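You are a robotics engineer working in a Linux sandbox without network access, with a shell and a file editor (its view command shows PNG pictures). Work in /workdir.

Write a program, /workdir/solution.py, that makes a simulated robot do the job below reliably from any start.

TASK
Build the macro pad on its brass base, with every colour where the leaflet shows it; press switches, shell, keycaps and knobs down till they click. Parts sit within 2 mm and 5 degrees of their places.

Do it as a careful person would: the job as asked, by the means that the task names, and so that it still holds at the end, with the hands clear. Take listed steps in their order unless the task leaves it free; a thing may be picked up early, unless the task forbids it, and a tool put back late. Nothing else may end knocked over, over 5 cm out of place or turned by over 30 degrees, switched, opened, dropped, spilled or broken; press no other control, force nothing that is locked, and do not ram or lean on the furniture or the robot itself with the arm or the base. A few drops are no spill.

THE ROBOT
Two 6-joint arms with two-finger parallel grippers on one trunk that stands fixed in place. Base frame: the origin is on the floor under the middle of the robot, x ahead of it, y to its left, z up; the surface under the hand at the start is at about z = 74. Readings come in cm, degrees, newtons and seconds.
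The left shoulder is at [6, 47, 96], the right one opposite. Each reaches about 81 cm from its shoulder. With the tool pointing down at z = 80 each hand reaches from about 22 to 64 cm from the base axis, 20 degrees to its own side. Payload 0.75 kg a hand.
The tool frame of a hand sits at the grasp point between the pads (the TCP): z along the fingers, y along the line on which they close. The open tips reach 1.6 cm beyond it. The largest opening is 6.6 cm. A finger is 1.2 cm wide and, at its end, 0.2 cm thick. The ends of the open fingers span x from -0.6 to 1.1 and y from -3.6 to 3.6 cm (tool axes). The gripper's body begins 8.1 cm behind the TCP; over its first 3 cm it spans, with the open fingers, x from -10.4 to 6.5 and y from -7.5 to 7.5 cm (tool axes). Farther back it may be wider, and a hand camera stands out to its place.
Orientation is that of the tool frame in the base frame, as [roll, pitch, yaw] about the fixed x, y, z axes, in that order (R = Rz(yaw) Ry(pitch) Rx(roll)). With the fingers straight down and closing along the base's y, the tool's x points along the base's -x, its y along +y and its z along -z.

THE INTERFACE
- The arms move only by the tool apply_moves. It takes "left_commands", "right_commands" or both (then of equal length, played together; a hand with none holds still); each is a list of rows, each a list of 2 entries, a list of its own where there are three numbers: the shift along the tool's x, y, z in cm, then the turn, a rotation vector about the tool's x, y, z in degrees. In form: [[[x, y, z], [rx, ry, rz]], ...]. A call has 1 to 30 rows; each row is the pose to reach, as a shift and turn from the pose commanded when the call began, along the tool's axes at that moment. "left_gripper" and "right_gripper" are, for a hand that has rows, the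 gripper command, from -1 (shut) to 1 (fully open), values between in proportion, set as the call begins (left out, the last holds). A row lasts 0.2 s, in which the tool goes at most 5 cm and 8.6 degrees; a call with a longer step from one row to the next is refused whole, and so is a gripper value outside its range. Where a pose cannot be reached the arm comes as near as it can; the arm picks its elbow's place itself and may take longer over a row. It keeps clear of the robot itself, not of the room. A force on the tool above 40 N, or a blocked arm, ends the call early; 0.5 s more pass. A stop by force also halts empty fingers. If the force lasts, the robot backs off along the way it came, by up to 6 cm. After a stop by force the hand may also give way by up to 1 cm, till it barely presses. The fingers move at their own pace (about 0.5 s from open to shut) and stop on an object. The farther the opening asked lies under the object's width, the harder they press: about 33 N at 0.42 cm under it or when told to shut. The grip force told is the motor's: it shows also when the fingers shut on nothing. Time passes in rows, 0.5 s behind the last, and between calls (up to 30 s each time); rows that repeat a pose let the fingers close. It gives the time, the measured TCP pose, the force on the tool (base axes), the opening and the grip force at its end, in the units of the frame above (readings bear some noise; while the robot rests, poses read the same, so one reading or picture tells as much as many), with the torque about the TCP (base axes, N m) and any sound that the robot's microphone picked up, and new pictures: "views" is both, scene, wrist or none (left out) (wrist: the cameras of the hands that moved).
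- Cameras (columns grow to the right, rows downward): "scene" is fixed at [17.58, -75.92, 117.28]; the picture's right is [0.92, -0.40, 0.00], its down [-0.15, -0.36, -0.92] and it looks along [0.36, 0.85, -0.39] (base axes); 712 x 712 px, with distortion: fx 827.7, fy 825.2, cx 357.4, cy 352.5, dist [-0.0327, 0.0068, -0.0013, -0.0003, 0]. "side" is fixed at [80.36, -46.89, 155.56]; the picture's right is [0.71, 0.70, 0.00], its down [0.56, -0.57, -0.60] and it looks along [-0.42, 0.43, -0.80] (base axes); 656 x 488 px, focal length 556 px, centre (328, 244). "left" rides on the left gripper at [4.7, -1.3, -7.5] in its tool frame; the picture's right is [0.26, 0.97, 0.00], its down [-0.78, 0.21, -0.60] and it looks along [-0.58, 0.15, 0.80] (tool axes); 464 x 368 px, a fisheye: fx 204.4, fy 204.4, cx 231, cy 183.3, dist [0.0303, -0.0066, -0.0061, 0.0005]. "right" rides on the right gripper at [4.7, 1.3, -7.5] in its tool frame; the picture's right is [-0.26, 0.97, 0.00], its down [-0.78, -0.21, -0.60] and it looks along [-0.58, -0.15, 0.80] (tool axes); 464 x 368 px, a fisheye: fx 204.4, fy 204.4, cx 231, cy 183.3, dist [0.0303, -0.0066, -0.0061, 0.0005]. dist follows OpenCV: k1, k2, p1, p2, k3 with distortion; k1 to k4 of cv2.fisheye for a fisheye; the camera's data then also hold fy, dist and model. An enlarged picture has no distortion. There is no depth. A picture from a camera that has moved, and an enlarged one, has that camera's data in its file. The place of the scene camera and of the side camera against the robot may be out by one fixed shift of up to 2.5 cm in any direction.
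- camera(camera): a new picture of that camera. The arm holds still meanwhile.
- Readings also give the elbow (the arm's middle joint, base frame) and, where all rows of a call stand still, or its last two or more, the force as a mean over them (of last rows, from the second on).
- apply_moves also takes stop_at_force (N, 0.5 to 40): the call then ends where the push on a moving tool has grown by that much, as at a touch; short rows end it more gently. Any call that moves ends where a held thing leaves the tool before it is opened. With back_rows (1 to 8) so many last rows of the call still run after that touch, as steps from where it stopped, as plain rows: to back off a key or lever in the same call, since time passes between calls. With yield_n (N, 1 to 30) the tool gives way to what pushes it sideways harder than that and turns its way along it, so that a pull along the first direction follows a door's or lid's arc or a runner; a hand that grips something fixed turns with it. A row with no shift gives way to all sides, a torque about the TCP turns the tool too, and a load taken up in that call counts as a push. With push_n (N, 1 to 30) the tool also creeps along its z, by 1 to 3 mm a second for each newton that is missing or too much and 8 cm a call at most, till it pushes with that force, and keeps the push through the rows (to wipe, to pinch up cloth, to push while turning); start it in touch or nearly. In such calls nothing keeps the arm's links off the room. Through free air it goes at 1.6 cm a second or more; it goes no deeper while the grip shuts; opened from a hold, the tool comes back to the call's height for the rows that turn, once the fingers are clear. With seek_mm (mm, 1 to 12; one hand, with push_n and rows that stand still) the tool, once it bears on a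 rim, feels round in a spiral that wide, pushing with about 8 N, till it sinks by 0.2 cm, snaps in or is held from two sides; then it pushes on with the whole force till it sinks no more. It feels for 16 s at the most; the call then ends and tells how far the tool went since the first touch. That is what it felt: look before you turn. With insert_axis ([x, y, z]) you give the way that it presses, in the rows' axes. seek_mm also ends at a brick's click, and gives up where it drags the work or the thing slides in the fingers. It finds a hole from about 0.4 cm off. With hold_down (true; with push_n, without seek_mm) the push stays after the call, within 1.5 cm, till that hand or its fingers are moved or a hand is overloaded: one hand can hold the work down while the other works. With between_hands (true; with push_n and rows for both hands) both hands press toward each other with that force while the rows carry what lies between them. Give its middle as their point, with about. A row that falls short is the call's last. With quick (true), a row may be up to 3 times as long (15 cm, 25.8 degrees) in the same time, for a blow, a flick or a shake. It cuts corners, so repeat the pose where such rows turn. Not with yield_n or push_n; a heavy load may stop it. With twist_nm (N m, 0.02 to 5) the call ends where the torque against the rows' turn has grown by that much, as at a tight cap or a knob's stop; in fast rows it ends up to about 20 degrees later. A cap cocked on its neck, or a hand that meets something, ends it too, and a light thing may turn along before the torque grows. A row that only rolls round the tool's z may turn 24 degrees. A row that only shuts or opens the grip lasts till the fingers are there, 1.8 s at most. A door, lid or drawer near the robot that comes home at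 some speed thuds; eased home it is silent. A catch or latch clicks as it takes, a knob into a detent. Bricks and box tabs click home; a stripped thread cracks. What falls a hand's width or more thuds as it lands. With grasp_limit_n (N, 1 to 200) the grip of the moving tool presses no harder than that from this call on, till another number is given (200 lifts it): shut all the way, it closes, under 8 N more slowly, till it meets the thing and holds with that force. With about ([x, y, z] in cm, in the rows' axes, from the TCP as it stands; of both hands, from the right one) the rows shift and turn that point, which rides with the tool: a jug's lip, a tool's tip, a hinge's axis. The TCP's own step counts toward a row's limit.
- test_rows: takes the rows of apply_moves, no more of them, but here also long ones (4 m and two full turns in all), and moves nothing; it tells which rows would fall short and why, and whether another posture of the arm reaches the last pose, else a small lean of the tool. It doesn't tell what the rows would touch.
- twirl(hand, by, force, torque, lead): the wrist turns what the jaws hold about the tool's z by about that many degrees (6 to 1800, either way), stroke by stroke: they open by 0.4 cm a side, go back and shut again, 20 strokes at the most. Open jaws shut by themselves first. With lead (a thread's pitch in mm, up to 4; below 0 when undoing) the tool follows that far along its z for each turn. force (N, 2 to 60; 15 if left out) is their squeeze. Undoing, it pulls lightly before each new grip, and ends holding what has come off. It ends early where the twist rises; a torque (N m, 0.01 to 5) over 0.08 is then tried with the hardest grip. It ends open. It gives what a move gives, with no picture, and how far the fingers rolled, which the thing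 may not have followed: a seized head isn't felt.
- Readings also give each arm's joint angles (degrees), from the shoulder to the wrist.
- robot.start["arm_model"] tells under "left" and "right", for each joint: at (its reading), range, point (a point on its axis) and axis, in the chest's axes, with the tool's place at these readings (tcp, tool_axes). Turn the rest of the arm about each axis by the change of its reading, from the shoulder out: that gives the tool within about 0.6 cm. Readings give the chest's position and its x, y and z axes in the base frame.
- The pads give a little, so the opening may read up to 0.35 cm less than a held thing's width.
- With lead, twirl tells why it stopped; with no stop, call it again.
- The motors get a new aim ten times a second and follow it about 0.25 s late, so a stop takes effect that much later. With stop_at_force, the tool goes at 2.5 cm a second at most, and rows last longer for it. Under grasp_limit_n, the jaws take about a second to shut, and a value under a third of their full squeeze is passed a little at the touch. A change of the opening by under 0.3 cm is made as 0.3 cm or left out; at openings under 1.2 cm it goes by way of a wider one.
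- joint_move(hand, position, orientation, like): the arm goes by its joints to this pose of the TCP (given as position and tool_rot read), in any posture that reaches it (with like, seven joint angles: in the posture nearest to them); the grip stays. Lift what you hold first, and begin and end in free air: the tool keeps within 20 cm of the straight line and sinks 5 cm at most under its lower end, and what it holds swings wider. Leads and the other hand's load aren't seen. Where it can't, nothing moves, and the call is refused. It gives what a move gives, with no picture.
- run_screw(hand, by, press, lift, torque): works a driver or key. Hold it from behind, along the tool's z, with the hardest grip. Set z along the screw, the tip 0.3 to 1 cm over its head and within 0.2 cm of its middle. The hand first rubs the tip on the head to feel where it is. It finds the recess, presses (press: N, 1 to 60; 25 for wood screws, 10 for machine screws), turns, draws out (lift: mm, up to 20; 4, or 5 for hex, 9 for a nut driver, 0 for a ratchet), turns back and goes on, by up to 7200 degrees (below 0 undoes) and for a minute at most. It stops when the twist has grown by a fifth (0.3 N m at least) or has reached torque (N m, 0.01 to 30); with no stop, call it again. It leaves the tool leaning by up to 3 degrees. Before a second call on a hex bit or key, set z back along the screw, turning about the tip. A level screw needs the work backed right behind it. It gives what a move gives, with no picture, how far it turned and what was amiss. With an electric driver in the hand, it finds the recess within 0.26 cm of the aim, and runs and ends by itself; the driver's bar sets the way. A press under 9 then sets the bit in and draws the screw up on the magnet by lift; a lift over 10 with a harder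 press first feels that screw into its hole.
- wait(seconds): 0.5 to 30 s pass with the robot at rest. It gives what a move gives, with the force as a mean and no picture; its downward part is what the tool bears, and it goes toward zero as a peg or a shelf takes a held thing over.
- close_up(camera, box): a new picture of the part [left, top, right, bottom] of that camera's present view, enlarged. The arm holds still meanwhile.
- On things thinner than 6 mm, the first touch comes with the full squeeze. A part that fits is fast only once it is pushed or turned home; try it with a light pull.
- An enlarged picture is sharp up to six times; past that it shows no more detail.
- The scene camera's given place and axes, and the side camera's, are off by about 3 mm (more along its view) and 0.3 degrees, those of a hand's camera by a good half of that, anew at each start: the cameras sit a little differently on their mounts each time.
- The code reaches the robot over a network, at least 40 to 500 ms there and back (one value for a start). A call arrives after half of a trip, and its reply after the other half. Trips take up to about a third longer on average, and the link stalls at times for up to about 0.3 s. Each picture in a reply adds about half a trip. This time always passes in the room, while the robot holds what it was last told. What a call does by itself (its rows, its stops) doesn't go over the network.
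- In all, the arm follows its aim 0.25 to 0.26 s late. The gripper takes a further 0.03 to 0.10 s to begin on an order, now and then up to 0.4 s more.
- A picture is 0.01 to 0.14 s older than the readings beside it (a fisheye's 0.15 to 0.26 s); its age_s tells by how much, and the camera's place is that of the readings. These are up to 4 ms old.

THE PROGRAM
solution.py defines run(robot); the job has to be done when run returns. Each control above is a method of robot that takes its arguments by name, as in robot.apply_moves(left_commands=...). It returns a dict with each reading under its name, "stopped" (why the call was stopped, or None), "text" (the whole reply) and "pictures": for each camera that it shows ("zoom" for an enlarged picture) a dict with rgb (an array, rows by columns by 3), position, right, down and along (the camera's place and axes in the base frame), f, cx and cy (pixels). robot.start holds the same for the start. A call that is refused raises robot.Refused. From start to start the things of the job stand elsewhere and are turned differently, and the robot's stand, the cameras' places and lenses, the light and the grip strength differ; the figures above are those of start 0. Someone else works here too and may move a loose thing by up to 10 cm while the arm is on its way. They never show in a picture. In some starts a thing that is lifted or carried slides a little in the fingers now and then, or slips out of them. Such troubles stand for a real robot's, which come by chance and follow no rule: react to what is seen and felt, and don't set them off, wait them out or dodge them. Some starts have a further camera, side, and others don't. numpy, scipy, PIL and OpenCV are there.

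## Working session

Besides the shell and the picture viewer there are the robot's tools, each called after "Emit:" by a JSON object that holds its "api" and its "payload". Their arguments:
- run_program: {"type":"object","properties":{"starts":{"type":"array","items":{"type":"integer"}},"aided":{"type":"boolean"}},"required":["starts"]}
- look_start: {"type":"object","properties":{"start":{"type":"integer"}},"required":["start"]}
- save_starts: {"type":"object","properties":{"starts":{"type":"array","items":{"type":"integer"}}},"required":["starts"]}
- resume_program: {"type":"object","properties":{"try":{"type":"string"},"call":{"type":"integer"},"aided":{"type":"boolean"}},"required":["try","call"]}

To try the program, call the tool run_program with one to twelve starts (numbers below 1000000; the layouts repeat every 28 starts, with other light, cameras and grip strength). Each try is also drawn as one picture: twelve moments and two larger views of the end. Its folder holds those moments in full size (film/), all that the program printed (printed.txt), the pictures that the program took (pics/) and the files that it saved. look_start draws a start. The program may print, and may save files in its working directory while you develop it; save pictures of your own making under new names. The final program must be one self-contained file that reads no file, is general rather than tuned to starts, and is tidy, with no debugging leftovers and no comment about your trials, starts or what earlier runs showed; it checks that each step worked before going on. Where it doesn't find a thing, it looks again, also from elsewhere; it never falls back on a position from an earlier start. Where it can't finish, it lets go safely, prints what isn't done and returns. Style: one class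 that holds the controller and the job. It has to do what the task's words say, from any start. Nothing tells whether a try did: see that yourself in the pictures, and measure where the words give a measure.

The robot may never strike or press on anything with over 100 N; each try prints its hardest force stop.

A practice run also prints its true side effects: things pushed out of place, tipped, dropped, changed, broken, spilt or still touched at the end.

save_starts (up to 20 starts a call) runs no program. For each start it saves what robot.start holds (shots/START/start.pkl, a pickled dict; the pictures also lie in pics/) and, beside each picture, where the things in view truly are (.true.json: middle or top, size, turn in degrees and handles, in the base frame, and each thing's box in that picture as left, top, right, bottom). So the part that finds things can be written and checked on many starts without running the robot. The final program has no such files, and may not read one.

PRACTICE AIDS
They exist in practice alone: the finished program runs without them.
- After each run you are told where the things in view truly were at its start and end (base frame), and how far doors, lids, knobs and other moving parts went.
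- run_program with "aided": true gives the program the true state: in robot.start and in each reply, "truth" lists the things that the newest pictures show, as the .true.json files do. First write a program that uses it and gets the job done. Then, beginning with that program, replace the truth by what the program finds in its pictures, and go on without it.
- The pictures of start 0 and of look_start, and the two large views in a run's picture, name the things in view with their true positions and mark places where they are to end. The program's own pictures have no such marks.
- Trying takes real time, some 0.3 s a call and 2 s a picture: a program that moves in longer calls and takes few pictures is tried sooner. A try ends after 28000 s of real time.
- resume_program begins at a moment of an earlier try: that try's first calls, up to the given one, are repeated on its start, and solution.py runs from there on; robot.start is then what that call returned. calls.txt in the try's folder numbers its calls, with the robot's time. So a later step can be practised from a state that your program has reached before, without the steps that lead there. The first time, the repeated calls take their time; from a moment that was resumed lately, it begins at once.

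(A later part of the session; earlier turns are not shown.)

Emit:
{"api": "run_program", "payload": {"starts": [197,199,200,202,204,205,207,209,214,220,221,222], "aided": true}}

```text
start 197: the program ran to its end; ended at 1772 s after 975 calls; force stops 0; side effects: none; picture: runs/035_start197/film.png
truly, at the start (base frame, cm): green pad board middle [56.6, 17.2, 76.5], turned -91.0 degrees; silver pad plate middle [63.1, 26.5, 75.4], turned -90.0 degrees; cream pad shell middle [43.3, 26.4, 76.1], turned 10.0 degrees; teal pad switch middle [56.5, -30.7, 75.8], turned -90.0 degrees; orange pad switch middle [56.5, -18.1, 75.8], turned -90.0 degrees; purple pad switch middle [56.5, -34.9, 75.8], turned -90.0 degrees; pink pad switch middle [56.5, -22.3, 75.8], turned -90.0 degrees; white pad switch middle [56.5, -26.5, 75.8], turned -90.0 degrees; red pad keycap middle [51.5, -22.1, 75.0], turned -90.0 degrees; yellow pad keycap middle [51.5, -35.3, 75.0], turned -90.0 degrees; green pad keycap middle [51.5, -26.5, 75.0], turned -90.0 degrees; blue pad keycap middle [51.5, -17.7, 75.0], turned -90.0 degrees; grey pad keycap middle [51.5, -30.9, 75.0], turned -90.0 degrees; gold pad knob middle [46.5, -30.0, 75.1], turned -90.0 degrees; silver pad knob middle [46.5, -23.0, 75.1], turned -90.0 degrees; black key parts tray middle [51.5, -26.5, 74.7], turned -90.0 degrees
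truly, at the end (base frame, cm): green pad board middle [48.6, -0.4, 76.7], turned -94.0 degrees; silver pad plate middle [48.6, -0.4, 76.0], turned -94.0 degrees; cream pad shell middle [48.6, -0.4, 75.9], turned -93.0 degrees; teal pad switch middle [49.0, 6.0, 76.3], turned -94.0 degrees; orange pad switch middle [48.8, 4.1, 76.3], turned -94.0 degrees; purple pad switch middle [48.7, 2.2, 76.3], turned -93.0 degrees; pink pad switch middle [48.6, 0.3, 76.3], turned -94.0 degrees; white pad switch middle [48.5, -1.6, 76.3], turned -94.0 degrees; red pad keycap middle [49.0, 6.0, 77.3], turned -94.0 degrees; yellow pad keycap middle [48.8, 4.1, 77.3], turned -94.0 degrees; green pad keycap middle [48.7, 2.2, 77.3], turned -93.0 degrees; blue pad keycap middle [48.6, 0.3, 77.3], turned -94.0 degrees; grey pad keycap middle [48.5, -1.6, 77.3], turned -94.0 degrees; gold pad knob middle [48.3, -4.3, 77.6], turned -93.0 degrees; silver pad knob middle [48.1, -7.1, 77.6], turned -93.0 degrees; black key parts tray middle [51.4, -26.7, 74.7], turned -90.0 degrees
The macro pad is built.

start 199: the program ran to its end; ended at 2040 s after 1185 calls; force stops 0; side effects: none; picture: runs/035_start199/film.png
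truly, at the start (base frame, cm): green pad board middle [55.0, 26.5, 76.4], turned -90.0 degrees; silver pad plate middle [63.1, 26.5, 75.4], turned -90.0 degrees; cream pad shell middle [46.9, 26.5, 76.0], turned -90.0 degrees; teal pad switch middle [55.3, -32.2, 75.8], turned -94.0 degrees; orange pad switch middle [56.1, -19.6, 75.8], turned -94.0 degrees; purple pad switch middle [55.0, -36.4, 75.8], turned -94.0 degrees; pink pad switch middle [55.8, -23.8, 75.8], turned -94.0 degrees; white pad switch middle [55.5, -28.0, 75.8], turned -94.0 degrees; red pad keycap middle [50.9, -23.3, 75.0], turned -94.0 degrees; yellow pad keycap middle [49.9, -36.4, 75.0], turned -94.0 degrees; green pad keycap middle [50.6, -27.7, 75.0], turned -94.0 degrees; blue pad keycap middle [51.2, -18.9, 75.0], turned -94.0 degrees; grey pad keycap middle [50.3, -32.1, 75.0], turned -94.0 degrees; gold pad knob middle [45.3, -30.8, 75.1], turned -94.0 degrees; silver pad knob middle [45.8, -23.8, 75.1], turned -94.0 degrees; brass pad base middle [49.0, 0.0, 75.1], turned -90.0 degrees
truly, at the end (base frame, cm): green pad board middle [49.0, -0.3, 76.7], turned -96.0 degrees; silver pad plate middle [49.0, -0.3, 76.0], turned -96.0 degrees; cream pad shell middle [49.0, -0.2, 75.9], turned -95.0 degrees; teal pad switch middle [49.6, 6.1, 76.3], turned -95.0 degrees; orange pad switch middle [49.4, 4.2, 76.3], turned -95.0 degrees; purple pad switch middle [49.2, 2.3, 76.3], turned -95.0 degrees; pink pad switch middle [49.1, 0.4, 76.3], turned -96.0 degrees; white pad switch middle [48.9, -1.5, 76.3], turned -96.0 degrees; red pad keycap middle [49.6, 6.1, 77.3], turned -95.0 degrees; yellow pad keycap middle [49.4, 4.2, 77.3], turned -95.0 degrees; green pad keycap middle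 [49.2, 2.3, 77.3], turned -96.0 degrees; blue pad keycap middle [49.1, 0.4, 77.3], turned -96.0 degrees; grey pad keycap middle [48.9, -1.5, 77.3], turned -96.0 degrees; gold pad knob middle [48.6, -4.1, 77.6], turned -103.0 degrees; silver pad knob middle [48.3, -6.9, 77.6], turned -103.0 degrees; black key parts tray middle [50.3, -27.7, 74.7], turned -94.0 degrees
Try 1: the silver plate doesn't lie in its place.
Try 2: the silver plate doesn't slide into its place.
The macro pad is built.

start 200: the program ran to its end; ended at 1522 s after 935 calls; force stops 0; side effects: none; picture: runs/035_start200/film.png
truly, at the start (base frame, cm): green pad board middle [55.0, 26.5, 76.4], turned -90.0 degrees; silver pad plate middle [63.1, 26.5, 75.4], turned -90.0 degrees; cream pad shell middle [46.9, 26.5, 76.0], turned -90.0 degrees; teal pad switch middle [56.0, -31.7, 75.8], turned -89.0 degrees; orange pad switch middle [55.8, -19.1, 75.8], turned -89.0 degrees; purple pad switch middle [56.1, -35.9, 75.8], turned -89.0 degrees; pink pad switch middle [55.9, -23.3, 75.8], turned -89.0 degrees; white pad switch middle [56.0, -27.5, 75.8], turned -89.0 degrees; red pad keycap middle [50.9, -23.2, 75.0], turned -89.0 degrees; yellow pad keycap middle [51.1, -36.4, 75.0], turned -89.0 degrees; green pad keycap middle [51.0, -27.6, 75.0], turned -89.0 degrees; blue pad keycap middle [50.8, -18.8, 75.0], turned -89.0 degrees; grey pad keycap middle [51.0, -32.0, 75.0], turned -89.0 degrees; gold pad knob middle [46.0, -31.2, 75.1], turned -89.0 degrees; silver pad knob middle [45.9, -24.2, 75.1], turned -89.0 degrees; brass pad base middle [49.0, 0.0, 75.1], turned -90.0 degrees
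truly, at the end (base frame, cm): green pad board middle [48.7, -0.4, 76.7], turned -97.0 degrees; silver pad plate middle [48.7, -0.4, 76.0], turned -97.0 degrees; cream pad shell middle [48.7, -0.4, 75.9], turned -97.0 degrees; teal pad switch middle [49.5, 6.0, 76.3], turned -97.0 degrees; orange pad switch middle [49.3, 4.1, 76.3], turned -98.0 degrees; purple pad switch middle [49.0, 2.2, 76.3], turned -97.0 degrees; pink pad switch middle [48.8, 0.3, 76.3], turned -97.0 degrees; white pad switch middle [48.6, -1.6, 76.3], turned -97.0 degrees; red pad keycap middle [49.5, 6.0, 77.3], turned -98.0 degrees; yellow pad keycap middle [49.3, 4.1, 77.3], turned -97.0 degrees; green pad keycap middle [49.0, 2.2, 77.3], turned -97.0 degrees; blue pad keycap middle [48.8, 0.3, 77.3], turned -98.0 degrees; grey pad keycap middle [48.6, -1.6, 77.3], turned -98.0 degrees; gold pad knob middle [48.2, -4.2, 77.6], turned -98.0 degrees; silver pad knob middle [47.9, -7.0, 77.6], turned -97.0 degrees; black key parts tray middle [50.2, -27.8, 74.7], turned -89.0 degrees
Try 1: the red keycap isn't where it was.
The macro pad is built.

start 202: the program ran to its end; ended at 717 s after 469 calls; force stops 0; side effects: none; picture: runs/035_start202/film.png
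truly, at the start (base frame, cm): green pad board middle [59.9, 33.7, 76.4], turned -78.0 degrees; silver pad plate middle [68.1, 31.5, 75.4], turned -90.0 degrees; cream pad shell middle [51.9, 31.5, 76.0], turned -90.0 degrees; teal pad switch middle [61.5, -25.7, 75.8], turned -90.0 degrees; orange pad switch middle [61.5, -13.1, 75.8], turned -90.0 degrees; purple pad switch middle [61.5, -29.9, 75.8], turned -90.0 degrees; pink pad switch middle [61.5, -17.3, 75.8], turned -90.0 degrees; white pad switch middle [61.5, -21.5, 75.8], turned -90.0 degrees; red pad keycap middle [56.5, -17.1, 75.0], turned -90.0 degrees; yellow pad keycap middle [56.5, -30.3, 75.0], turned -90.0 degrees; green pad keycap middle [56.5, -21.5, 75.0], turned -90.0 degrees; blue pad keycap middle [56.5, -12.7, 75.0], turned -90.0 degrees; grey pad keycap middle [56.5, -25.9, 75.0], turned -90.0 degrees; gold pad knob middle [51.5, -25.0, 75.1], turned -90.0 degrees; silver pad knob middle [51.5, -18.0, 75.1], turned -90.0 degrees; black key parts tray middle [56.5, -21.5, 74.7], turned -90.0 degrees
truly, at the end (base frame, cm): green pad board middle [53.6, 4.6, 76.7], turned -94.0 degrees; silver pad plate middle [58.7, 3.1, 74.2], turned -97.0 degrees; cream pad shell middle [51.8, 31.7, 76.0], turned -91.0 degrees; teal pad switch middle [61.5, -25.7, 75.8], turned -90.0 degrees; orange pad switch middle [61.5, -13.1, 75.8], turned -90.0 degrees; purple pad switch middle [61.5, -29.9, 75.8], turned -90.0 degrees; pink pad switch middle [61.5, -17.3, 75.8], turned -90.0 degrees; white pad switch middle [61.5, -21.5, 75.8], turned -90.0 degrees; red pad keycap middle [56.5, -17.1, 75.0], turned -90.0 degrees; yellow pad keycap middle [56.5, -30.3, 75.0], turned -90.0 degrees; green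 pad keycap middle [56.5, -21.5, 75.0], turned -90.0 degrees; blue pad keycap middle [56.5, -12.7, 75.0], turned -90.0 degrees; grey pad keycap middle [56.5, -25.9, 75.0], turned -90.0 degrees; gold pad knob middle [51.5, -25.0, 75.1], turned -90.0 degrees; silver pad knob middle [51.5, -18.0, 75.1], turned -90.0 degrees; black key parts tray middle [56.5, -21.5, 74.7], turned -90.0 degrees
Try 1: stopped in row 5 (left hand): the held thing left the tool; the commanded pose is now the measured one.
Try 2: the silver plate doesn't slide into its place.
Try 3: stopped in row 8 (left hand): the held thing left the tool; the commanded pose is now the measured one.
Try 4: the silver plate doesn't slide into its place.
Try 5: the silver plate isn't where it was.
Try 6: the silver plate doesn't slide into its place.
Not done: fitting the silver plate, fitting the teal switch, fitting the orange switch, fitting the purple switch, fitting the pink switch, fitting the white switch, fitting the cream shell, fitting the red keycap, fitting the yellow keycap, fitting the green keycap, fitting the blue keycap, fitting the grey keycap, fitting the gold knob, fitting the silver knob.

start 204: the program ran to its end; ended at 1570 s after 1039 calls; force stops 0; side effects: none; picture: runs/035_start204/film.png
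truly, at the start (base frame, cm): green pad board middle [55.0, 26.5, 76.4], turned -90.0 degrees; silver pad plate middle [63.1, 26.5, 75.4], turned -90.0 degrees; cream pad shell middle [44.2, 20.0, 76.1], turned -117.0 degrees; teal pad switch middle [56.1, -31.3, 75.8], turned -92.0 degrees; orange pad switch middle [56.6, -18.7, 75.8], turned -92.0 degrees; purple pad switch middle [55.9, -35.5, 75.8], turned -92.0 degrees; pink pad switch middle [56.4, -22.9, 75.8], turned -92.0 degrees; white pad switch middle [56.3, -27.1, 75.8], turned -92.0 degrees; red pad keycap middle [51.4, -22.5, 75.0], turned -92.0 degrees; yellow pad keycap middle [50.9, -35.7, 75.0], turned -92.0 degrees; green pad keycap middle [51.3, -26.9, 75.0], turned -92.0 degrees; blue pad keycap middle [51.6, -18.1, 75.0], turned -92.0 degrees; grey pad keycap middle [51.1, -31.3, 75.0], turned -92.0 degrees; gold pad knob middle [46.1, -30.2, 75.1], turned -92.0 degrees; silver pad knob middle [46.4, -23.2, 75.1], turned -92.0 degrees; brass pad base middle [49.0, 0.0, 75.1], turned -90.0 degrees
truly, at the end (base frame, cm): green pad board middle [48.3, -0.6, 76.7], turned -92.0 degrees; silver pad plate middle [48.3, -0.6, 76.0], turned -92.0 degrees; cream pad shell middle [48.4, -0.6, 75.9], turned -92.0 degrees; teal pad switch middle [48.5, 5.8, 76.3], turned -92.0 degrees; orange pad switch middle [48.5, 3.9, 76.3], turned -92.0 degrees; purple pad switch middle [48.4, 2.0, 76.3], turned -92.0 degrees; pink pad switch middle [48.3, 0.1, 76.3], turned -92.0 degrees; white pad switch middle [48.3, -1.8, 76.3], turned -92.0 degrees; red pad keycap middle [48.5, 5.8, 77.3], turned -92.0 degrees; yellow pad keycap middle [48.5, 3.9, 77.3], turned -92.0 degrees; green pad keycap middle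 [48.4, 2.0, 77.3], turned -92.0 degrees; blue pad keycap middle [48.3, 0.1, 77.3], turned -92.0 degrees; grey pad keycap middle [48.3, -1.8, 77.3], turned -92.0 degrees; gold pad knob middle [48.2, -4.5, 77.6], turned -93.0 degrees; silver pad knob middle [48.1, -7.3, 77.6], turned -93.0 degrees; black key parts tray middle [50.8, -27.2, 74.7], turned -93.0 degrees
Try 1: stopped in row 7 (left hand): the held thing left the tool; the commanded pose is now the measured one.
The macro pad is built.

start 205: the program ran to its end; ended at 1587 s after 1003 calls; force stops 0; side effects: none; picture: runs/035_start205/film.png
truly, at the start (base frame, cm): green pad board middle [55.0, 41.5, 76.4], turned -90.0 degrees; silver pad plate middle [63.1, 41.5, 75.4], turned -90.0 degrees; cream pad shell middle [45.2, 41.8, 76.1], turned -101.0 degrees; teal pad switch middle [56.5, -15.7, 75.8], turned -90.0 degrees; orange pad switch middle [56.5, -3.1, 75.8], turned -90.0 degrees; purple pad switch middle [56.5, -19.9, 75.8], turned -90.0 degrees; pink pad switch middle [56.5, -7.3, 75.8], turned -90.0 degrees; white pad switch middle [56.5, -11.5, 75.8], turned -90.0 degrees; red pad keycap middle [51.5, -7.1, 75.0], turned -90.0 degrees; yellow pad keycap middle [51.5, -20.3, 75.0], turned -90.0 degrees; green pad keycap middle [51.5, -11.5, 75.0], turned -90.0 degrees; blue pad keycap middle [51.5, -2.7, 75.0], turned -90.0 degrees; grey pad keycap middle [51.5, -15.9, 75.0], turned -90.0 degrees; gold pad knob middle [46.5, -15.0, 75.1], turned -90.0 degrees; silver pad knob middle [46.5, -8.0, 75.1], turned -90.0 degrees; black key parts tray middle [51.5, -11.5, 74.7], turned -90.0 degrees
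truly, at the end (base frame, cm): green pad board middle [48.5, 14.6, 76.7], turned -92.0 degrees; silver pad plate middle [48.5, 14.6, 76.0], turned -92.0 degrees; cream pad shell middle [48.5, 14.6, 75.9], turned -93.0 degrees; teal pad switch middle [48.8, 21.0, 76.3], turned -92.0 degrees; orange pad switch middle [48.7, 19.1, 76.3], turned -93.0 degrees; purple pad switch middle [48.6, 17.2, 76.3], turned -93.0 degrees; pink pad switch middle [48.6, 15.3, 76.3], turned -92.0 degrees; white pad switch middle [48.5, 13.4, 76.3], turned -92.0 degrees; red pad keycap middle [48.8, 21.0, 77.3], turned -93.0 degrees; yellow pad keycap middle [48.7, 19.1, 77.3], turned -93.0 degrees; green pad keycap middle [48.6, 17.2, 77.3], turned -94.0 degrees; blue pad keycap middle [46.6, 14.8, 77.3], turned -96.0 degrees; grey pad keycap middle [51.3, -15.9, 75.0], turned -90.0 degrees; gold pad knob middle [46.4, -15.0, 75.1], turned -90.0 degrees; silver pad knob middle [46.4, -8.0, 75.1], turned -90.0 degrees; teal t-shirt middle [37.9, -58.6, 78.6], its own corners (two of the hem, then the upper outer ends) [[47.7, -62.9, 74.2], [44.5, -61.0, 74.1], [47.5, -54.6, 77.0], [47.5, -56.1, 74.4]], the middle of its top edge [32.0, -56.5, 81.9], 12% lying open
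Try 1: the blue keycap doesn't lie in its place.
Try 2: the blue keycap isn't where it was.
Try 3: the blue keycap isn't where it was.
Try 4: the blue keycap isn't where it was.
Try 5: the blue keycap isn't where it was.
Try 6: the blue keycap isn't where it was.
Not done: fitting the blue keycap, fitting the grey keycap, fitting the gold knob, fitting the silver knob.

start 207: the program ran to its end; ended at 1408 s after 928 calls; force stops 0; side effects: none; picture: runs/035_start207/film.png
truly, at the start (base frame, cm): green pad board middle [55.2, 38.7, 76.5], turned -82.0 degrees; silver pad plate middle [62.8, 41.8, 75.4], turned -91.0 degrees; cream pad shell middle [46.6, 42.1, 76.0], turned -91.0 degrees; teal pad switch middle [54.8, -17.7, 75.8], turned -96.0 degrees; orange pad switch middle [56.1, -5.1, 75.8], turned -96.0 degrees; purple pad switch middle [54.4, -21.9, 75.8], turned -96.0 degrees; pink pad switch middle [55.7, -9.3, 75.8], turned -96.0 degrees; white pad switch middle [55.2, -13.5, 75.8], turned -96.0 degrees; red pad keycap middle [50.7, -8.6, 75.0], turned -96.0 degrees; yellow pad keycap middle [49.3, -21.7, 75.0], turned -96.0 degrees; green pad keycap middle [50.2, -13.0, 75.0], turned -96.0 degrees; blue pad keycap middle [51.2, -4.2, 75.0], turned -96.0 degrees; grey pad keycap middle [49.8, -17.4, 75.0], turned -96.0 degrees; gold pad knob middle [44.9, -16.0, 75.1], turned -96.0 degrees; silver pad knob middle [45.6, -9.0, 75.1], turned -96.0 degrees; brass pad base middle [49.0, 15.0, 75.1], turned -90.0 degrees
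truly, at the end (base frame, cm): green pad board middle [48.9, 14.8, 76.7], turned -92.0 degrees; silver pad plate middle [48.9, 14.8, 76.0], turned -92.0 degrees; cream pad shell middle [48.9, 14.8, 75.9], turned -92.0 degrees; teal pad switch middle [49.1, 21.2, 76.3], turned -92.0 degrees; orange pad switch middle [49.0, 19.3, 76.3], turned -92.0 degrees; purple pad switch middle [49.0, 17.4, 76.3], turned -92.0 degrees; pink pad switch middle [48.9, 15.5, 76.3], turned -92.0 degrees; white pad switch middle [48.8, 13.6, 76.3], turned -92.0 degrees; red pad keycap middle [49.1, 21.2, 77.3], turned -92.0 degrees; yellow pad keycap middle [49.0, 19.3, 77.3], turned -92.0 degrees; green pad keycap middle [49.0, 17.4, 77.3], turned -93.0 degrees; blue pad keycap middle [48.9, 15.5, 77.3], turned -92.0 degrees; grey pad keycap middle [48.8, 13.6, 77.3], turned -92.0 degrees; gold pad knob middle [48.7, 10.9, 77.6], turned -99.0 degrees; silver pad knob middle [48.6, 8.1, 77.6], turned -99.0 degrees; teal t-shirt middle [37.9, -58.6, 78.6], its own corners (two of the hem, then the upper outer ends) [[47.7, -62.9, 74.2], [44.5, -61.0, 74.1], [47.5, -54.6, 77.0], [47.5, -56.1, 74.4]], the middle of its top edge [32.0, -56.5, 81.9], 12% lying open
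Try 1: stopped in row 6 (left hand): the held thing left the tool; the commanded pose is now the measured one.
The macro pad is built.

start 209: the program ran to its end; ended at 1510 s after 946 calls; force stops 0; side effects: none; picture: runs/035_start209/film.png
truly, at the start (base frame, cm): green pad board middle [55.0, 21.5, 76.4], turned -90.0 degrees; silver pad plate middle [63.1, 21.5, 75.4], turned -90.0 degrees; cream pad shell middle [46.9, 21.5, 76.0], turned -90.0 degrees; teal pad switch middle [56.5, -35.7, 75.8], turned -90.0 degrees; orange pad switch middle [56.5, -23.1, 75.8], turned -90.0 degrees; purple pad switch middle [56.5, -39.9, 75.8], turned -90.0 degrees; pink pad switch middle [56.5, -27.3, 75.8], turned -90.0 degrees; white pad switch middle [56.5, -31.5, 75.8], turned -90.0 degrees; red pad keycap middle [51.5, -27.1, 75.0], turned -90.0 degrees; yellow pad keycap middle [51.5, -40.3, 75.0], turned -90.0 degrees; green pad keycap middle [51.5, -31.5, 75.0], turned -90.0 degrees; blue pad keycap middle [51.5, -22.7, 75.0], turned -90.0 degrees; grey pad keycap middle [51.5, -35.9, 75.0], turned -90.0 degrees; gold pad knob middle [46.5, -35.0, 75.1], turned -90.0 degrees; silver pad knob middle [46.5, -28.0, 75.1], turned -90.0 degrees; brass pad base middle [49.0, -5.0, 75.1], turned -90.0 degrees
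truly, at the end (base frame, cm): green pad board middle [48.5, -4.6, 76.7], turned -85.0 degrees; silver pad plate middle [48.5, -4.6, 76.0], turned -85.0 degrees; cream pad shell middle [48.5, -4.6, 75.9], turned -85.0 degrees; teal pad switch middle [47.9, 1.8, 76.3], turned -85.0 degrees; orange pad switch middle [48.1, -0.1, 76.3], turned -84.0 degrees; purple pad switch middle [48.3, -2.0, 76.3], turned -84.0 degrees; pink pad switch middle [48.4, -3.9, 76.3], turned -84.0 degrees; white pad switch middle [48.6, -5.8, 76.3], turned -85.0 degrees; red pad keycap middle [47.9, 1.8, 77.3], turned -85.0 degrees; yellow pad keycap middle [48.1, -0.1, 77.3], turned -85.0 degrees; green pad keycap middle [49.4, -26.9, 75.0], turned 44.0 degrees; blue pad keycap middle [52.2, -22.6, 75.0], turned -90.0 degrees; grey pad keycap middle [52.2, -35.8, 75.0], turned -90.0 degrees; gold pad knob middle [47.2, -34.9, 75.1], turned -90.0 degrees; silver pad knob middle [47.2, -27.9, 75.1], turned -90.0 degrees; yellow duster middle [49.3, 45.6, 76.7], its own corners [[51.1, 41.4, 74.5], [60.8, 45.3, 74.5], [53.3, 39.2, 74.5], [38.0, 46.2, 74.1]], 25% lying open
Try 1: the silver plate doesn't slide into its place.
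Try 1: the purple switch doesn't lie in its place.
Try 2: stopped in row 3 (right hand): the held thing left the tool; the commanded pose is now the measured one.
Try 1: stopped in row 9 (right hand): the held thing left the tool; the commanded pose is now the measured one.
Try 2: the green keycap isn't where it was.
Try 3: the green keycap isn't where it was.
Try 4: the green keycap isn't where it was.
Try 5: the green keycap isn't where it was.
Try 6: the green keycap isn't where it was.
Not done: fitting the green keycap, fitting the blue keycap, fitting the grey keycap, fitting the gold knob, fitting the silver knob.

start 214: the program ran to its end; ended at 1736 s after 1017 calls; force stops 0; side effects: none; picture: runs/035_start214/film.png
truly, at the start (base frame, cm): green pad board middle [55.0, 31.5, 76.4], turned -90.0 degrees; silver pad plate middle [63.1, 31.5, 75.4], turned -90.0 degrees; cream pad shell middle [42.4, 27.8, 76.2], turned -51.0 degrees; teal pad switch middle [56.0, -27.2, 75.8], turned -90.0 degrees; orange pad switch middle [56.0, -14.6, 75.8], turned -90.0 degrees; purple pad switch middle [56.0, -31.4, 75.8], turned -90.0 degrees; pink pad switch middle [56.0, -18.8, 75.8], turned -90.0 degrees; white pad switch middle [56.0, -23.0, 75.8], turned -90.0 degrees; red pad keycap middle [51.0, -18.6, 75.0], turned -90.0 degrees; yellow pad keycap middle [51.0, -31.8, 75.0], turned -90.0 degrees; green pad keycap middle [51.0, -23.0, 75.0], turned -90.0 degrees; blue pad keycap middle [51.0, -14.2, 75.0], turned -90.0 degrees; grey pad keycap middle [51.0, -27.4, 75.0], turned -90.0 degrees; gold pad knob middle [46.0, -26.5, 75.1], turned -90.0 degrees; silver pad knob middle [46.0, -19.5, 75.1], turned -90.0 degrees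; black key parts tray middle [51.0, -23.0, 74.7], turned -90.0 degrees
truly, at the end (base frame, cm): green pad board middle [48.7, 4.6, 76.7], turned -95.0 degrees; silver pad plate middle [48.7, 4.6, 76.0], turned -95.0 degrees; cream pad shell middle [48.7, 4.6, 75.9], turned -96.0 degrees; teal pad switch middle [49.3, 11.0, 76.3], turned -95.0 degrees; orange pad switch middle [49.1, 9.1, 76.3], turned -95.0 degrees; purple pad switch middle [48.9, 7.2, 76.3], turned -95.0 degrees; pink pad switch middle [48.8, 5.3, 76.3], turned -95.0 degrees; white pad switch middle [48.6, 3.4, 76.3], turned -95.0 degrees; red pad keycap middle [49.3, 11.0, 77.3], turned -96.0 degrees; yellow pad keycap middle [49.1, 9.1, 77.3], turned -96.0 degrees; green pad keycap middle [48.9, 7.2, 77.3], turned -96.0 degrees; blue pad keycap middle [48.8, 5.3, 77.3], turned -96.0 degrees; grey pad keycap middle [48.6, 3.4, 77.3], turned -95.0 degrees; gold pad knob middle [48.4, 0.7, 77.6], turned -94.0 degrees; silver pad knob middle [48.1, -2.1, 77.6], turned -94.0 degrees; black key parts tray middle [51.0, -23.1, 74.7], turned -90.0 degrees
The macro pad is built.

start 220: the program ran to its end; ended at 1840 s after 1239 calls; force stops 0; side effects: none; picture: runs/035_start220/film.png
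truly, at the start (base frame, cm): green pad board middle [50.4, 45.8, 76.6], turned -179.0 degrees; silver pad plate middle [63.1, 36.5, 75.4], turned -90.0 degrees; cream pad shell middle [44.5, 32.8, 76.2], turned -92.0 degrees; teal pad switch middle [55.8, -21.9, 75.8], turned -91.0 degrees; orange pad switch middle [56.1, -9.3, 75.8], turned -91.0 degrees; purple pad switch middle [55.7, -26.1, 75.8], turned -91.0 degrees; pink pad switch middle [56.0, -13.5, 75.8], turned -91.0 degrees; white pad switch middle [55.9, -17.7, 75.8], turned -91.0 degrees; red pad keycap middle [51.0, -13.2, 75.0], turned -91.0 degrees; yellow pad keycap middle [50.7, -26.4, 75.0], turned -91.0 degrees; green pad keycap middle [50.9, -17.6, 75.0], turned -91.0 degrees; blue pad keycap middle [51.1, -8.8, 75.0], turned -91.0 degrees; grey pad keycap middle [50.8, -22.0, 75.0], turned -91.0 degrees; gold pad knob middle [45.8, -20.9, 75.1], turned -91.0 degrees; silver pad knob middle [46.0, -13.9, 75.1], turned -91.0 degrees; black key parts tray middle [50.9, -17.6, 74.7], turned -91.0 degrees
truly, at the end (base frame, cm): green pad board middle [48.7, 9.4, 76.7], turned -92.0 degrees; silver pad plate middle [48.6, 9.4, 76.0], turned -92.0 degrees; cream pad shell middle [48.7, 9.4, 75.9], turned -92.0 degrees; teal pad switch middle [48.8, 15.8, 76.3], turned -92.0 degrees; orange pad switch middle [48.8, 13.9, 76.3], turned -92.0 degrees; purple pad switch middle [48.7, 12.0, 76.3], turned -92.0 degrees; pink pad switch middle [48.7, 10.1, 76.3], turned -92.0 degrees; white pad switch middle [48.6, 8.2, 76.3], turned -92.0 degrees; red pad keycap middle [48.8, 15.8, 77.3], turned -92.0 degrees; yellow pad keycap middle [48.8, 13.9, 77.3], turned -92.0 degrees; green pad keycap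 middle [48.7, 12.0, 77.3], turned -92.0 degrees; blue pad keycap middle [48.7, 10.1, 77.3], turned -92.0 degrees; grey pad keycap middle [48.6, 8.2, 77.3], turned -92.0 degrees; gold pad knob middle [48.5, 5.5, 77.6], turned -94.0 degrees; silver pad knob middle [48.5, 2.7, 77.6], turned -95.0 degrees; black case parts tray middle [55.1, 35.9, 74.7], turned -90.0 degrees
Try 1: the orange switch doesn't lie in its place.
Try 2: the orange switch doesn't sit in the fingers as it should.
The macro pad is built.

start 221: the program ran to its end; ended at 1843 s after 1189 calls; force stops 0; side effects: none; picture: runs/035_start221/film.png
truly, at the start (base frame, cm): green pad board middle [56.1, 27.9, 76.4], turned -100.0 degrees; silver pad plate middle [63.1, 26.5, 75.4], turned -90.0 degrees; cream pad shell middle [47.5, 21.9, 76.0], turned 88.0 degrees; teal pad switch middle [55.6, -32.1, 75.8], turned -95.0 degrees; orange pad switch middle [56.7, -19.6, 75.8], turned -95.0 degrees; purple pad switch middle [55.2, -36.3, 75.8], turned -95.0 degrees; pink pad switch middle [56.3, -23.8, 75.8], turned -95.0 degrees; white pad switch middle [55.9, -27.9, 75.8], turned -95.0 degrees; red pad keycap middle [51.3, -23.1, 75.0], turned -95.0 degrees; yellow pad keycap middle [50.2, -36.3, 75.0], turned -95.0 degrees; green pad keycap middle [51.0, -27.5, 75.0], turned -95.0 degrees; blue pad keycap middle [51.7, -18.7, 75.0], turned -95.0 degrees; grey pad keycap middle [50.6, -31.9, 75.0], turned -95.0 degrees; gold pad knob middle [45.7, -30.5, 75.1], turned -95.0 degrees; silver pad knob middle [46.3, -23.6, 75.1], turned -95.0 degrees; brass pad base middle [49.0, 0.0, 75.1], turned -90.0 degrees
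truly, at the end (base frame, cm): green pad board middle [49.3, -0.2, 76.7], turned -89.0 degrees; silver pad plate middle [49.3, -0.2, 76.0], turned -89.0 degrees; cream pad shell middle [49.4, -0.2, 75.9], turned -89.0 degrees; teal pad switch middle [49.2, 6.2, 76.3], turned -89.0 degrees; orange pad switch middle [49.3, 4.3, 76.3], turned -89.0 degrees; pink pad switch middle [49.3, 0.5, 76.3], turned -89.0 degrees; white pad switch middle [49.3, -1.5, 76.3], turned -89.0 degrees; red pad keycap middle [49.2, 6.2, 77.3], turned -91.0 degrees; yellow pad keycap middle [49.3, 4.3, 77.3], turned -91.0 degrees; green pad keycap middle [49.3, 2.4, 77.3], turned -91.0 degrees; blue pad keycap middle [49.3, 0.5, 77.3], turned -90.0 degrees; grey pad keycap middle [49.3, -1.5, 77.3], turned -91.0 degrees; gold pad knob middle [49.3, -4.1, 77.6], turned -96.0 degrees; silver pad knob middle [49.4, -6.9, 77.6], turned -109.0 degrees; black key parts tray middle [50.8, -27.7, 74.7], turned -96.0 degrees; yellow duster middle [49.3, 50.7, 76.7], its own corners [[51.0, 46.5, 74.5], [60.8, 50.3, 74.5], [53.3, 44.2, 74.5], [38.0, 51.3, 74.1]], 25% lying open
Try 1: the purple switch doesn't lie in its place.
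Try 1: the white switch isn't where it was.
The macro pad is built.

start 222: the program ran to its end; ended at 1497 s after 978 calls; force stops 0; side effects: none; picture: runs/035_start222/film.png
truly, at the start (base frame, cm): green pad board middle [57.2, 26.2, 76.4], turned 87.0 degrees; silver pad plate middle [63.1, 21.5, 75.4], turned -90.0 degrees; cream pad shell middle [46.9, 21.5, 76.0], turned -90.0 degrees; teal pad switch middle [56.0, -37.4, 75.8], turned -92.0 degrees; orange pad switch middle [56.3, -24.8, 75.8], turned -92.0 degrees; purple pad switch middle [55.9, -41.6, 75.8], turned -92.0 degrees; pink pad switch middle [56.2, -29.0, 75.8], turned -92.0 degrees; white pad switch middle [56.1, -33.2, 75.8], turned -92.0 degrees; red pad keycap middle [51.2, -28.7, 75.0], turned -92.0 degrees; yellow pad keycap middle [50.9, -41.9, 75.0], turned -92.0 degrees; green pad keycap middle [51.1, -33.1, 75.0], turned -92.0 degrees; blue pad keycap middle [51.4, -24.3, 75.0], turned -92.0 degrees; grey pad keycap middle [51.0, -37.5, 75.0], turned -92.0 degrees; gold pad knob middle [46.0, -36.4, 75.1], turned -92.0 degrees; silver pad knob middle [46.2, -29.4, 75.1], turned -92.0 degrees; brass pad base middle [49.0, -5.0, 75.1], turned -90.0 degrees
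truly, at the end (base frame, cm): green pad board middle [49.0, -4.5, 76.7], turned -87.0 degrees; silver pad plate middle [49.0, -4.5, 76.0], turned -87.0 degrees; cream pad shell middle [49.0, -4.5, 75.9], turned -87.0 degrees; teal pad switch middle [48.6, 1.9, 76.3], turned -87.0 degrees; orange pad switch middle [48.7, 0.0, 76.3], turned -87.0 degrees; purple pad switch middle [48.8, -1.9, 76.3], turned -87.0 degrees; pink pad switch middle [48.9, -3.8, 76.3], turned -87.0 degrees; white pad switch middle [49.0, -5.7, 76.3], turned -87.0 degrees; red pad keycap middle [48.6, 1.9, 77.3], turned -87.0 degrees; yellow pad keycap middle [48.7, 0.0, 77.3], turned -87.0 degrees; green pad keycap middle [48.8, -1.9, 77.3], turned -87.0 degrees; blue pad keycap middle [48.9, -3.8, 77.3], turned -87.0 degrees; grey pad keycap middle [49.0, -5.7, 77.3], turned -87.0 degrees; gold pad knob middle [49.2, -8.3, 77.6], turned -89.0 degrees; silver pad knob middle [49.3, -11.1, 77.6], turned -89.0 degrees; black key parts tray middle [50.9, -33.1, 74.7], turned -91.0 degrees
The macro pad is built.
```

```bash
cd /workdir; grep -n "STOPPED\|TROUBLE\|SOUND.*thud" runs/035_*/log.txt | sed -e 's/runs.035_start//' -e 's/.log.txt//' -e 's/  */ /g' | cut -c1-150; python3 -W ignore tmp/ins.py 035 plate
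```

```text
199:160: [230] TROUBLE in assemble: the silver plate doesn't lie in its place
199:196: [284] TROUBLE in insert: the silver plate doesn't slide into its place
200:406: [548] TROUBLE in seize: the red keycap isn't where it was
202:133: STOPPED 158 stopped in row 5 (left hand): the held thing left the tool; the commanded pose is now the measured one
202:134: [158] TROUBLE in insert: stopped in row 5 (left hand): the held thing left the tool; the commanded pose is now the measured one
202:174: [249] TROUBLE in insert: the silver plate doesn't slide into its place
202:177: STOPPED 253 stopped in row 8 (left hand): the held thing left the tool; the commanded pose is now the measured one
202:178: [253] TROUBLE in put_down: stopped in row 8 (left hand): the held thing left the tool; the commanded pose is now the measured one
202:229: [315] TROUBLE in insert: the silver plate doesn't slide into its place
202:253: [341] TROUBLE in seize: the silver plate isn't where it was
202:288: [396] TROUBLE in insert: the silver plate doesn't slide into its place
204:138: STOPPED 167 stopped in row 7 (left hand): the held thing left the tool; the commanded pose is now the measured one
204:139: [167] TROUBLE in pick: stopped in row 7 (left hand): the held thing left the tool; the commanded pose is now the measured one
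205:580: [864] TROUBLE in assemble: the blue keycap doesn't lie in its place
205:594: [880] TROUBLE in seize: the blue keycap isn't where it was
205:608: [894] TROUBLE in seize: the blue keycap isn't where it was
205:619: [904] TROUBLE in seize: the blue keycap isn't where it was
205:633: [920] TROUBLE in seize: the blue keycap isn't where it was
205:647: [934] TROUBLE in seize: the blue keycap isn't where it was
207:391: STOPPED 509 stopped in row 6 (left hand): the held thing left the tool; the commanded pose is now the measured one
207:392: [509] TROUBLE in pick: stopped in row 6 (left hand): the held thing left the tool; the commanded pose is now the measured one
209:154: [211] TROUBLE in insert: the silver plate doesn't slide into its place
209:306: [455] TROUBLE in assemble: the purple switch doesn't lie in its place
209:326: STOPPED 479 stopped in row 3 (right hand): the held thing left the tool; the commanded pose is now the measured one
209:327: [479] TROUBLE in pick: stopped in row 3 (right hand): the held thing left the tool; the commanded pose is now the measured one
209:560: STOPPED 825 stopped in row 9 (right hand): the held thing left the tool; the commanded pose is now the measured one
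209:561: [825] TROUBLE in insert: stopped in row 9 (right hand): the held thing left the tool; the commanded pose is now the measured one
209:577: [840] TROUBLE in seize: the green keycap isn't where it was
209:598: [854] TROUBLE in seize: the green keycap isn't where it was
209:610: [864] TROUBLE in seize: the green keycap isn't where it was
209:625: [880] TROUBLE in seize: the green keycap isn't where it was
209:640: [895] TROUBLE in seize: the green keycap isn't where it was
220:312: [396] TROUBLE in assemble: the orange switch doesn't lie in its place
220:334: [420] TROUBLE in measure_grip: the orange switch doesn't sit in the fingers as it should
221:368: [480] TROUBLE in assemble: the purple switch doesn't lie in its place
221:459: [607] TROUBLE in seize: the white switch isn't where it was

197  168 silver pl pick 0.07 tips 0.08 s0.83 h0.04 b8:-0.06 True [0.1 -0. 0.04 -0.] 0
199  186 silver pl pick -0.15 tips 0.12 s0.75 h0.24 h0.08 b8:-0.02 False [0.01 0.1 0.04 -1.] 2 !esn't lie in its place False [0.01 0.1 0.04 -1.] 2
199  256 silver pl pick -0.06 tips -0.00 s0.70 h0.61 h0.45 h0.31 !t slide into its place
199  325 silver pl pick -0.08 tips -0.02 s0.75 h0.17 b8:-0.05 True [-0.1 0.01 0.04 -0.] 0
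200  174 silver pl pick -0.01 tips 0.07 s0.70 h0.03 b8:-0.04 True [0. 0. 0.04 -0.] 0
202  157 silver pl pick -0.07 !s now the measured one
202  182 silver pl pick 0.02 tips 0.07 s0.69 h0.56 h0.51 h0.44 !t slide into its place !s now the measured one
202  285 silver pl pick -0.12 tips 0.26 s0.79 h0.48 h0.37 h0.23 !t slide into its place !ate isn't where it was
202  364 silver pl pick 0.01 tips 0.23 s0.74 h0.61 h0.46 h0.35 !t slide into its place
204  203 silver pl pick -0.06 tips -0.09 s0.79 h0.15 b8:-0.06 True [-0. 0.1 0.04 0.] 0
205  169 silver pl pick -0. tips 0.04 s0.76 h0.07 b8:-0.03 True [0. 0. 0.04 -0.] 0
207  129 silver pl pick -0.02 tips 0.00 s0.81 h0.02 b8:-0.05 True [0. 0. 0.04 -0.] 0
209  174 silver pl pick -0.08 tips -0.05 s0.82 h0.70 h0.48 h0.38 !t slide into its place
209  214 silver pl pick -0.08 tips -0.40 s0.83 h0.38 h0.25 b8:0.00 True [0. 0. 0.04 0.] 0
214  205 silver pl pick -0.06 tips -0.07 s0.79 h0.14 b8:-0.05 True [0. 0. 0.04 -0.] 0
220  204 silver pl pick 0.01 tips 0.02 s0.81 h0.05 b8:-0.06 True [0. 0. 0.04 0.] 0
221  208 silver pl pick -0.01 tips 0.04 s0.74 h0.07 b8:-0.08 True [0. 0. 0.04 -0.] 0
222  187 silver pl pick -0.12 tips -0.06 s0.66 h0.16 b8:-0.01 True [0.1 0.01 0.04 1.] 0
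```

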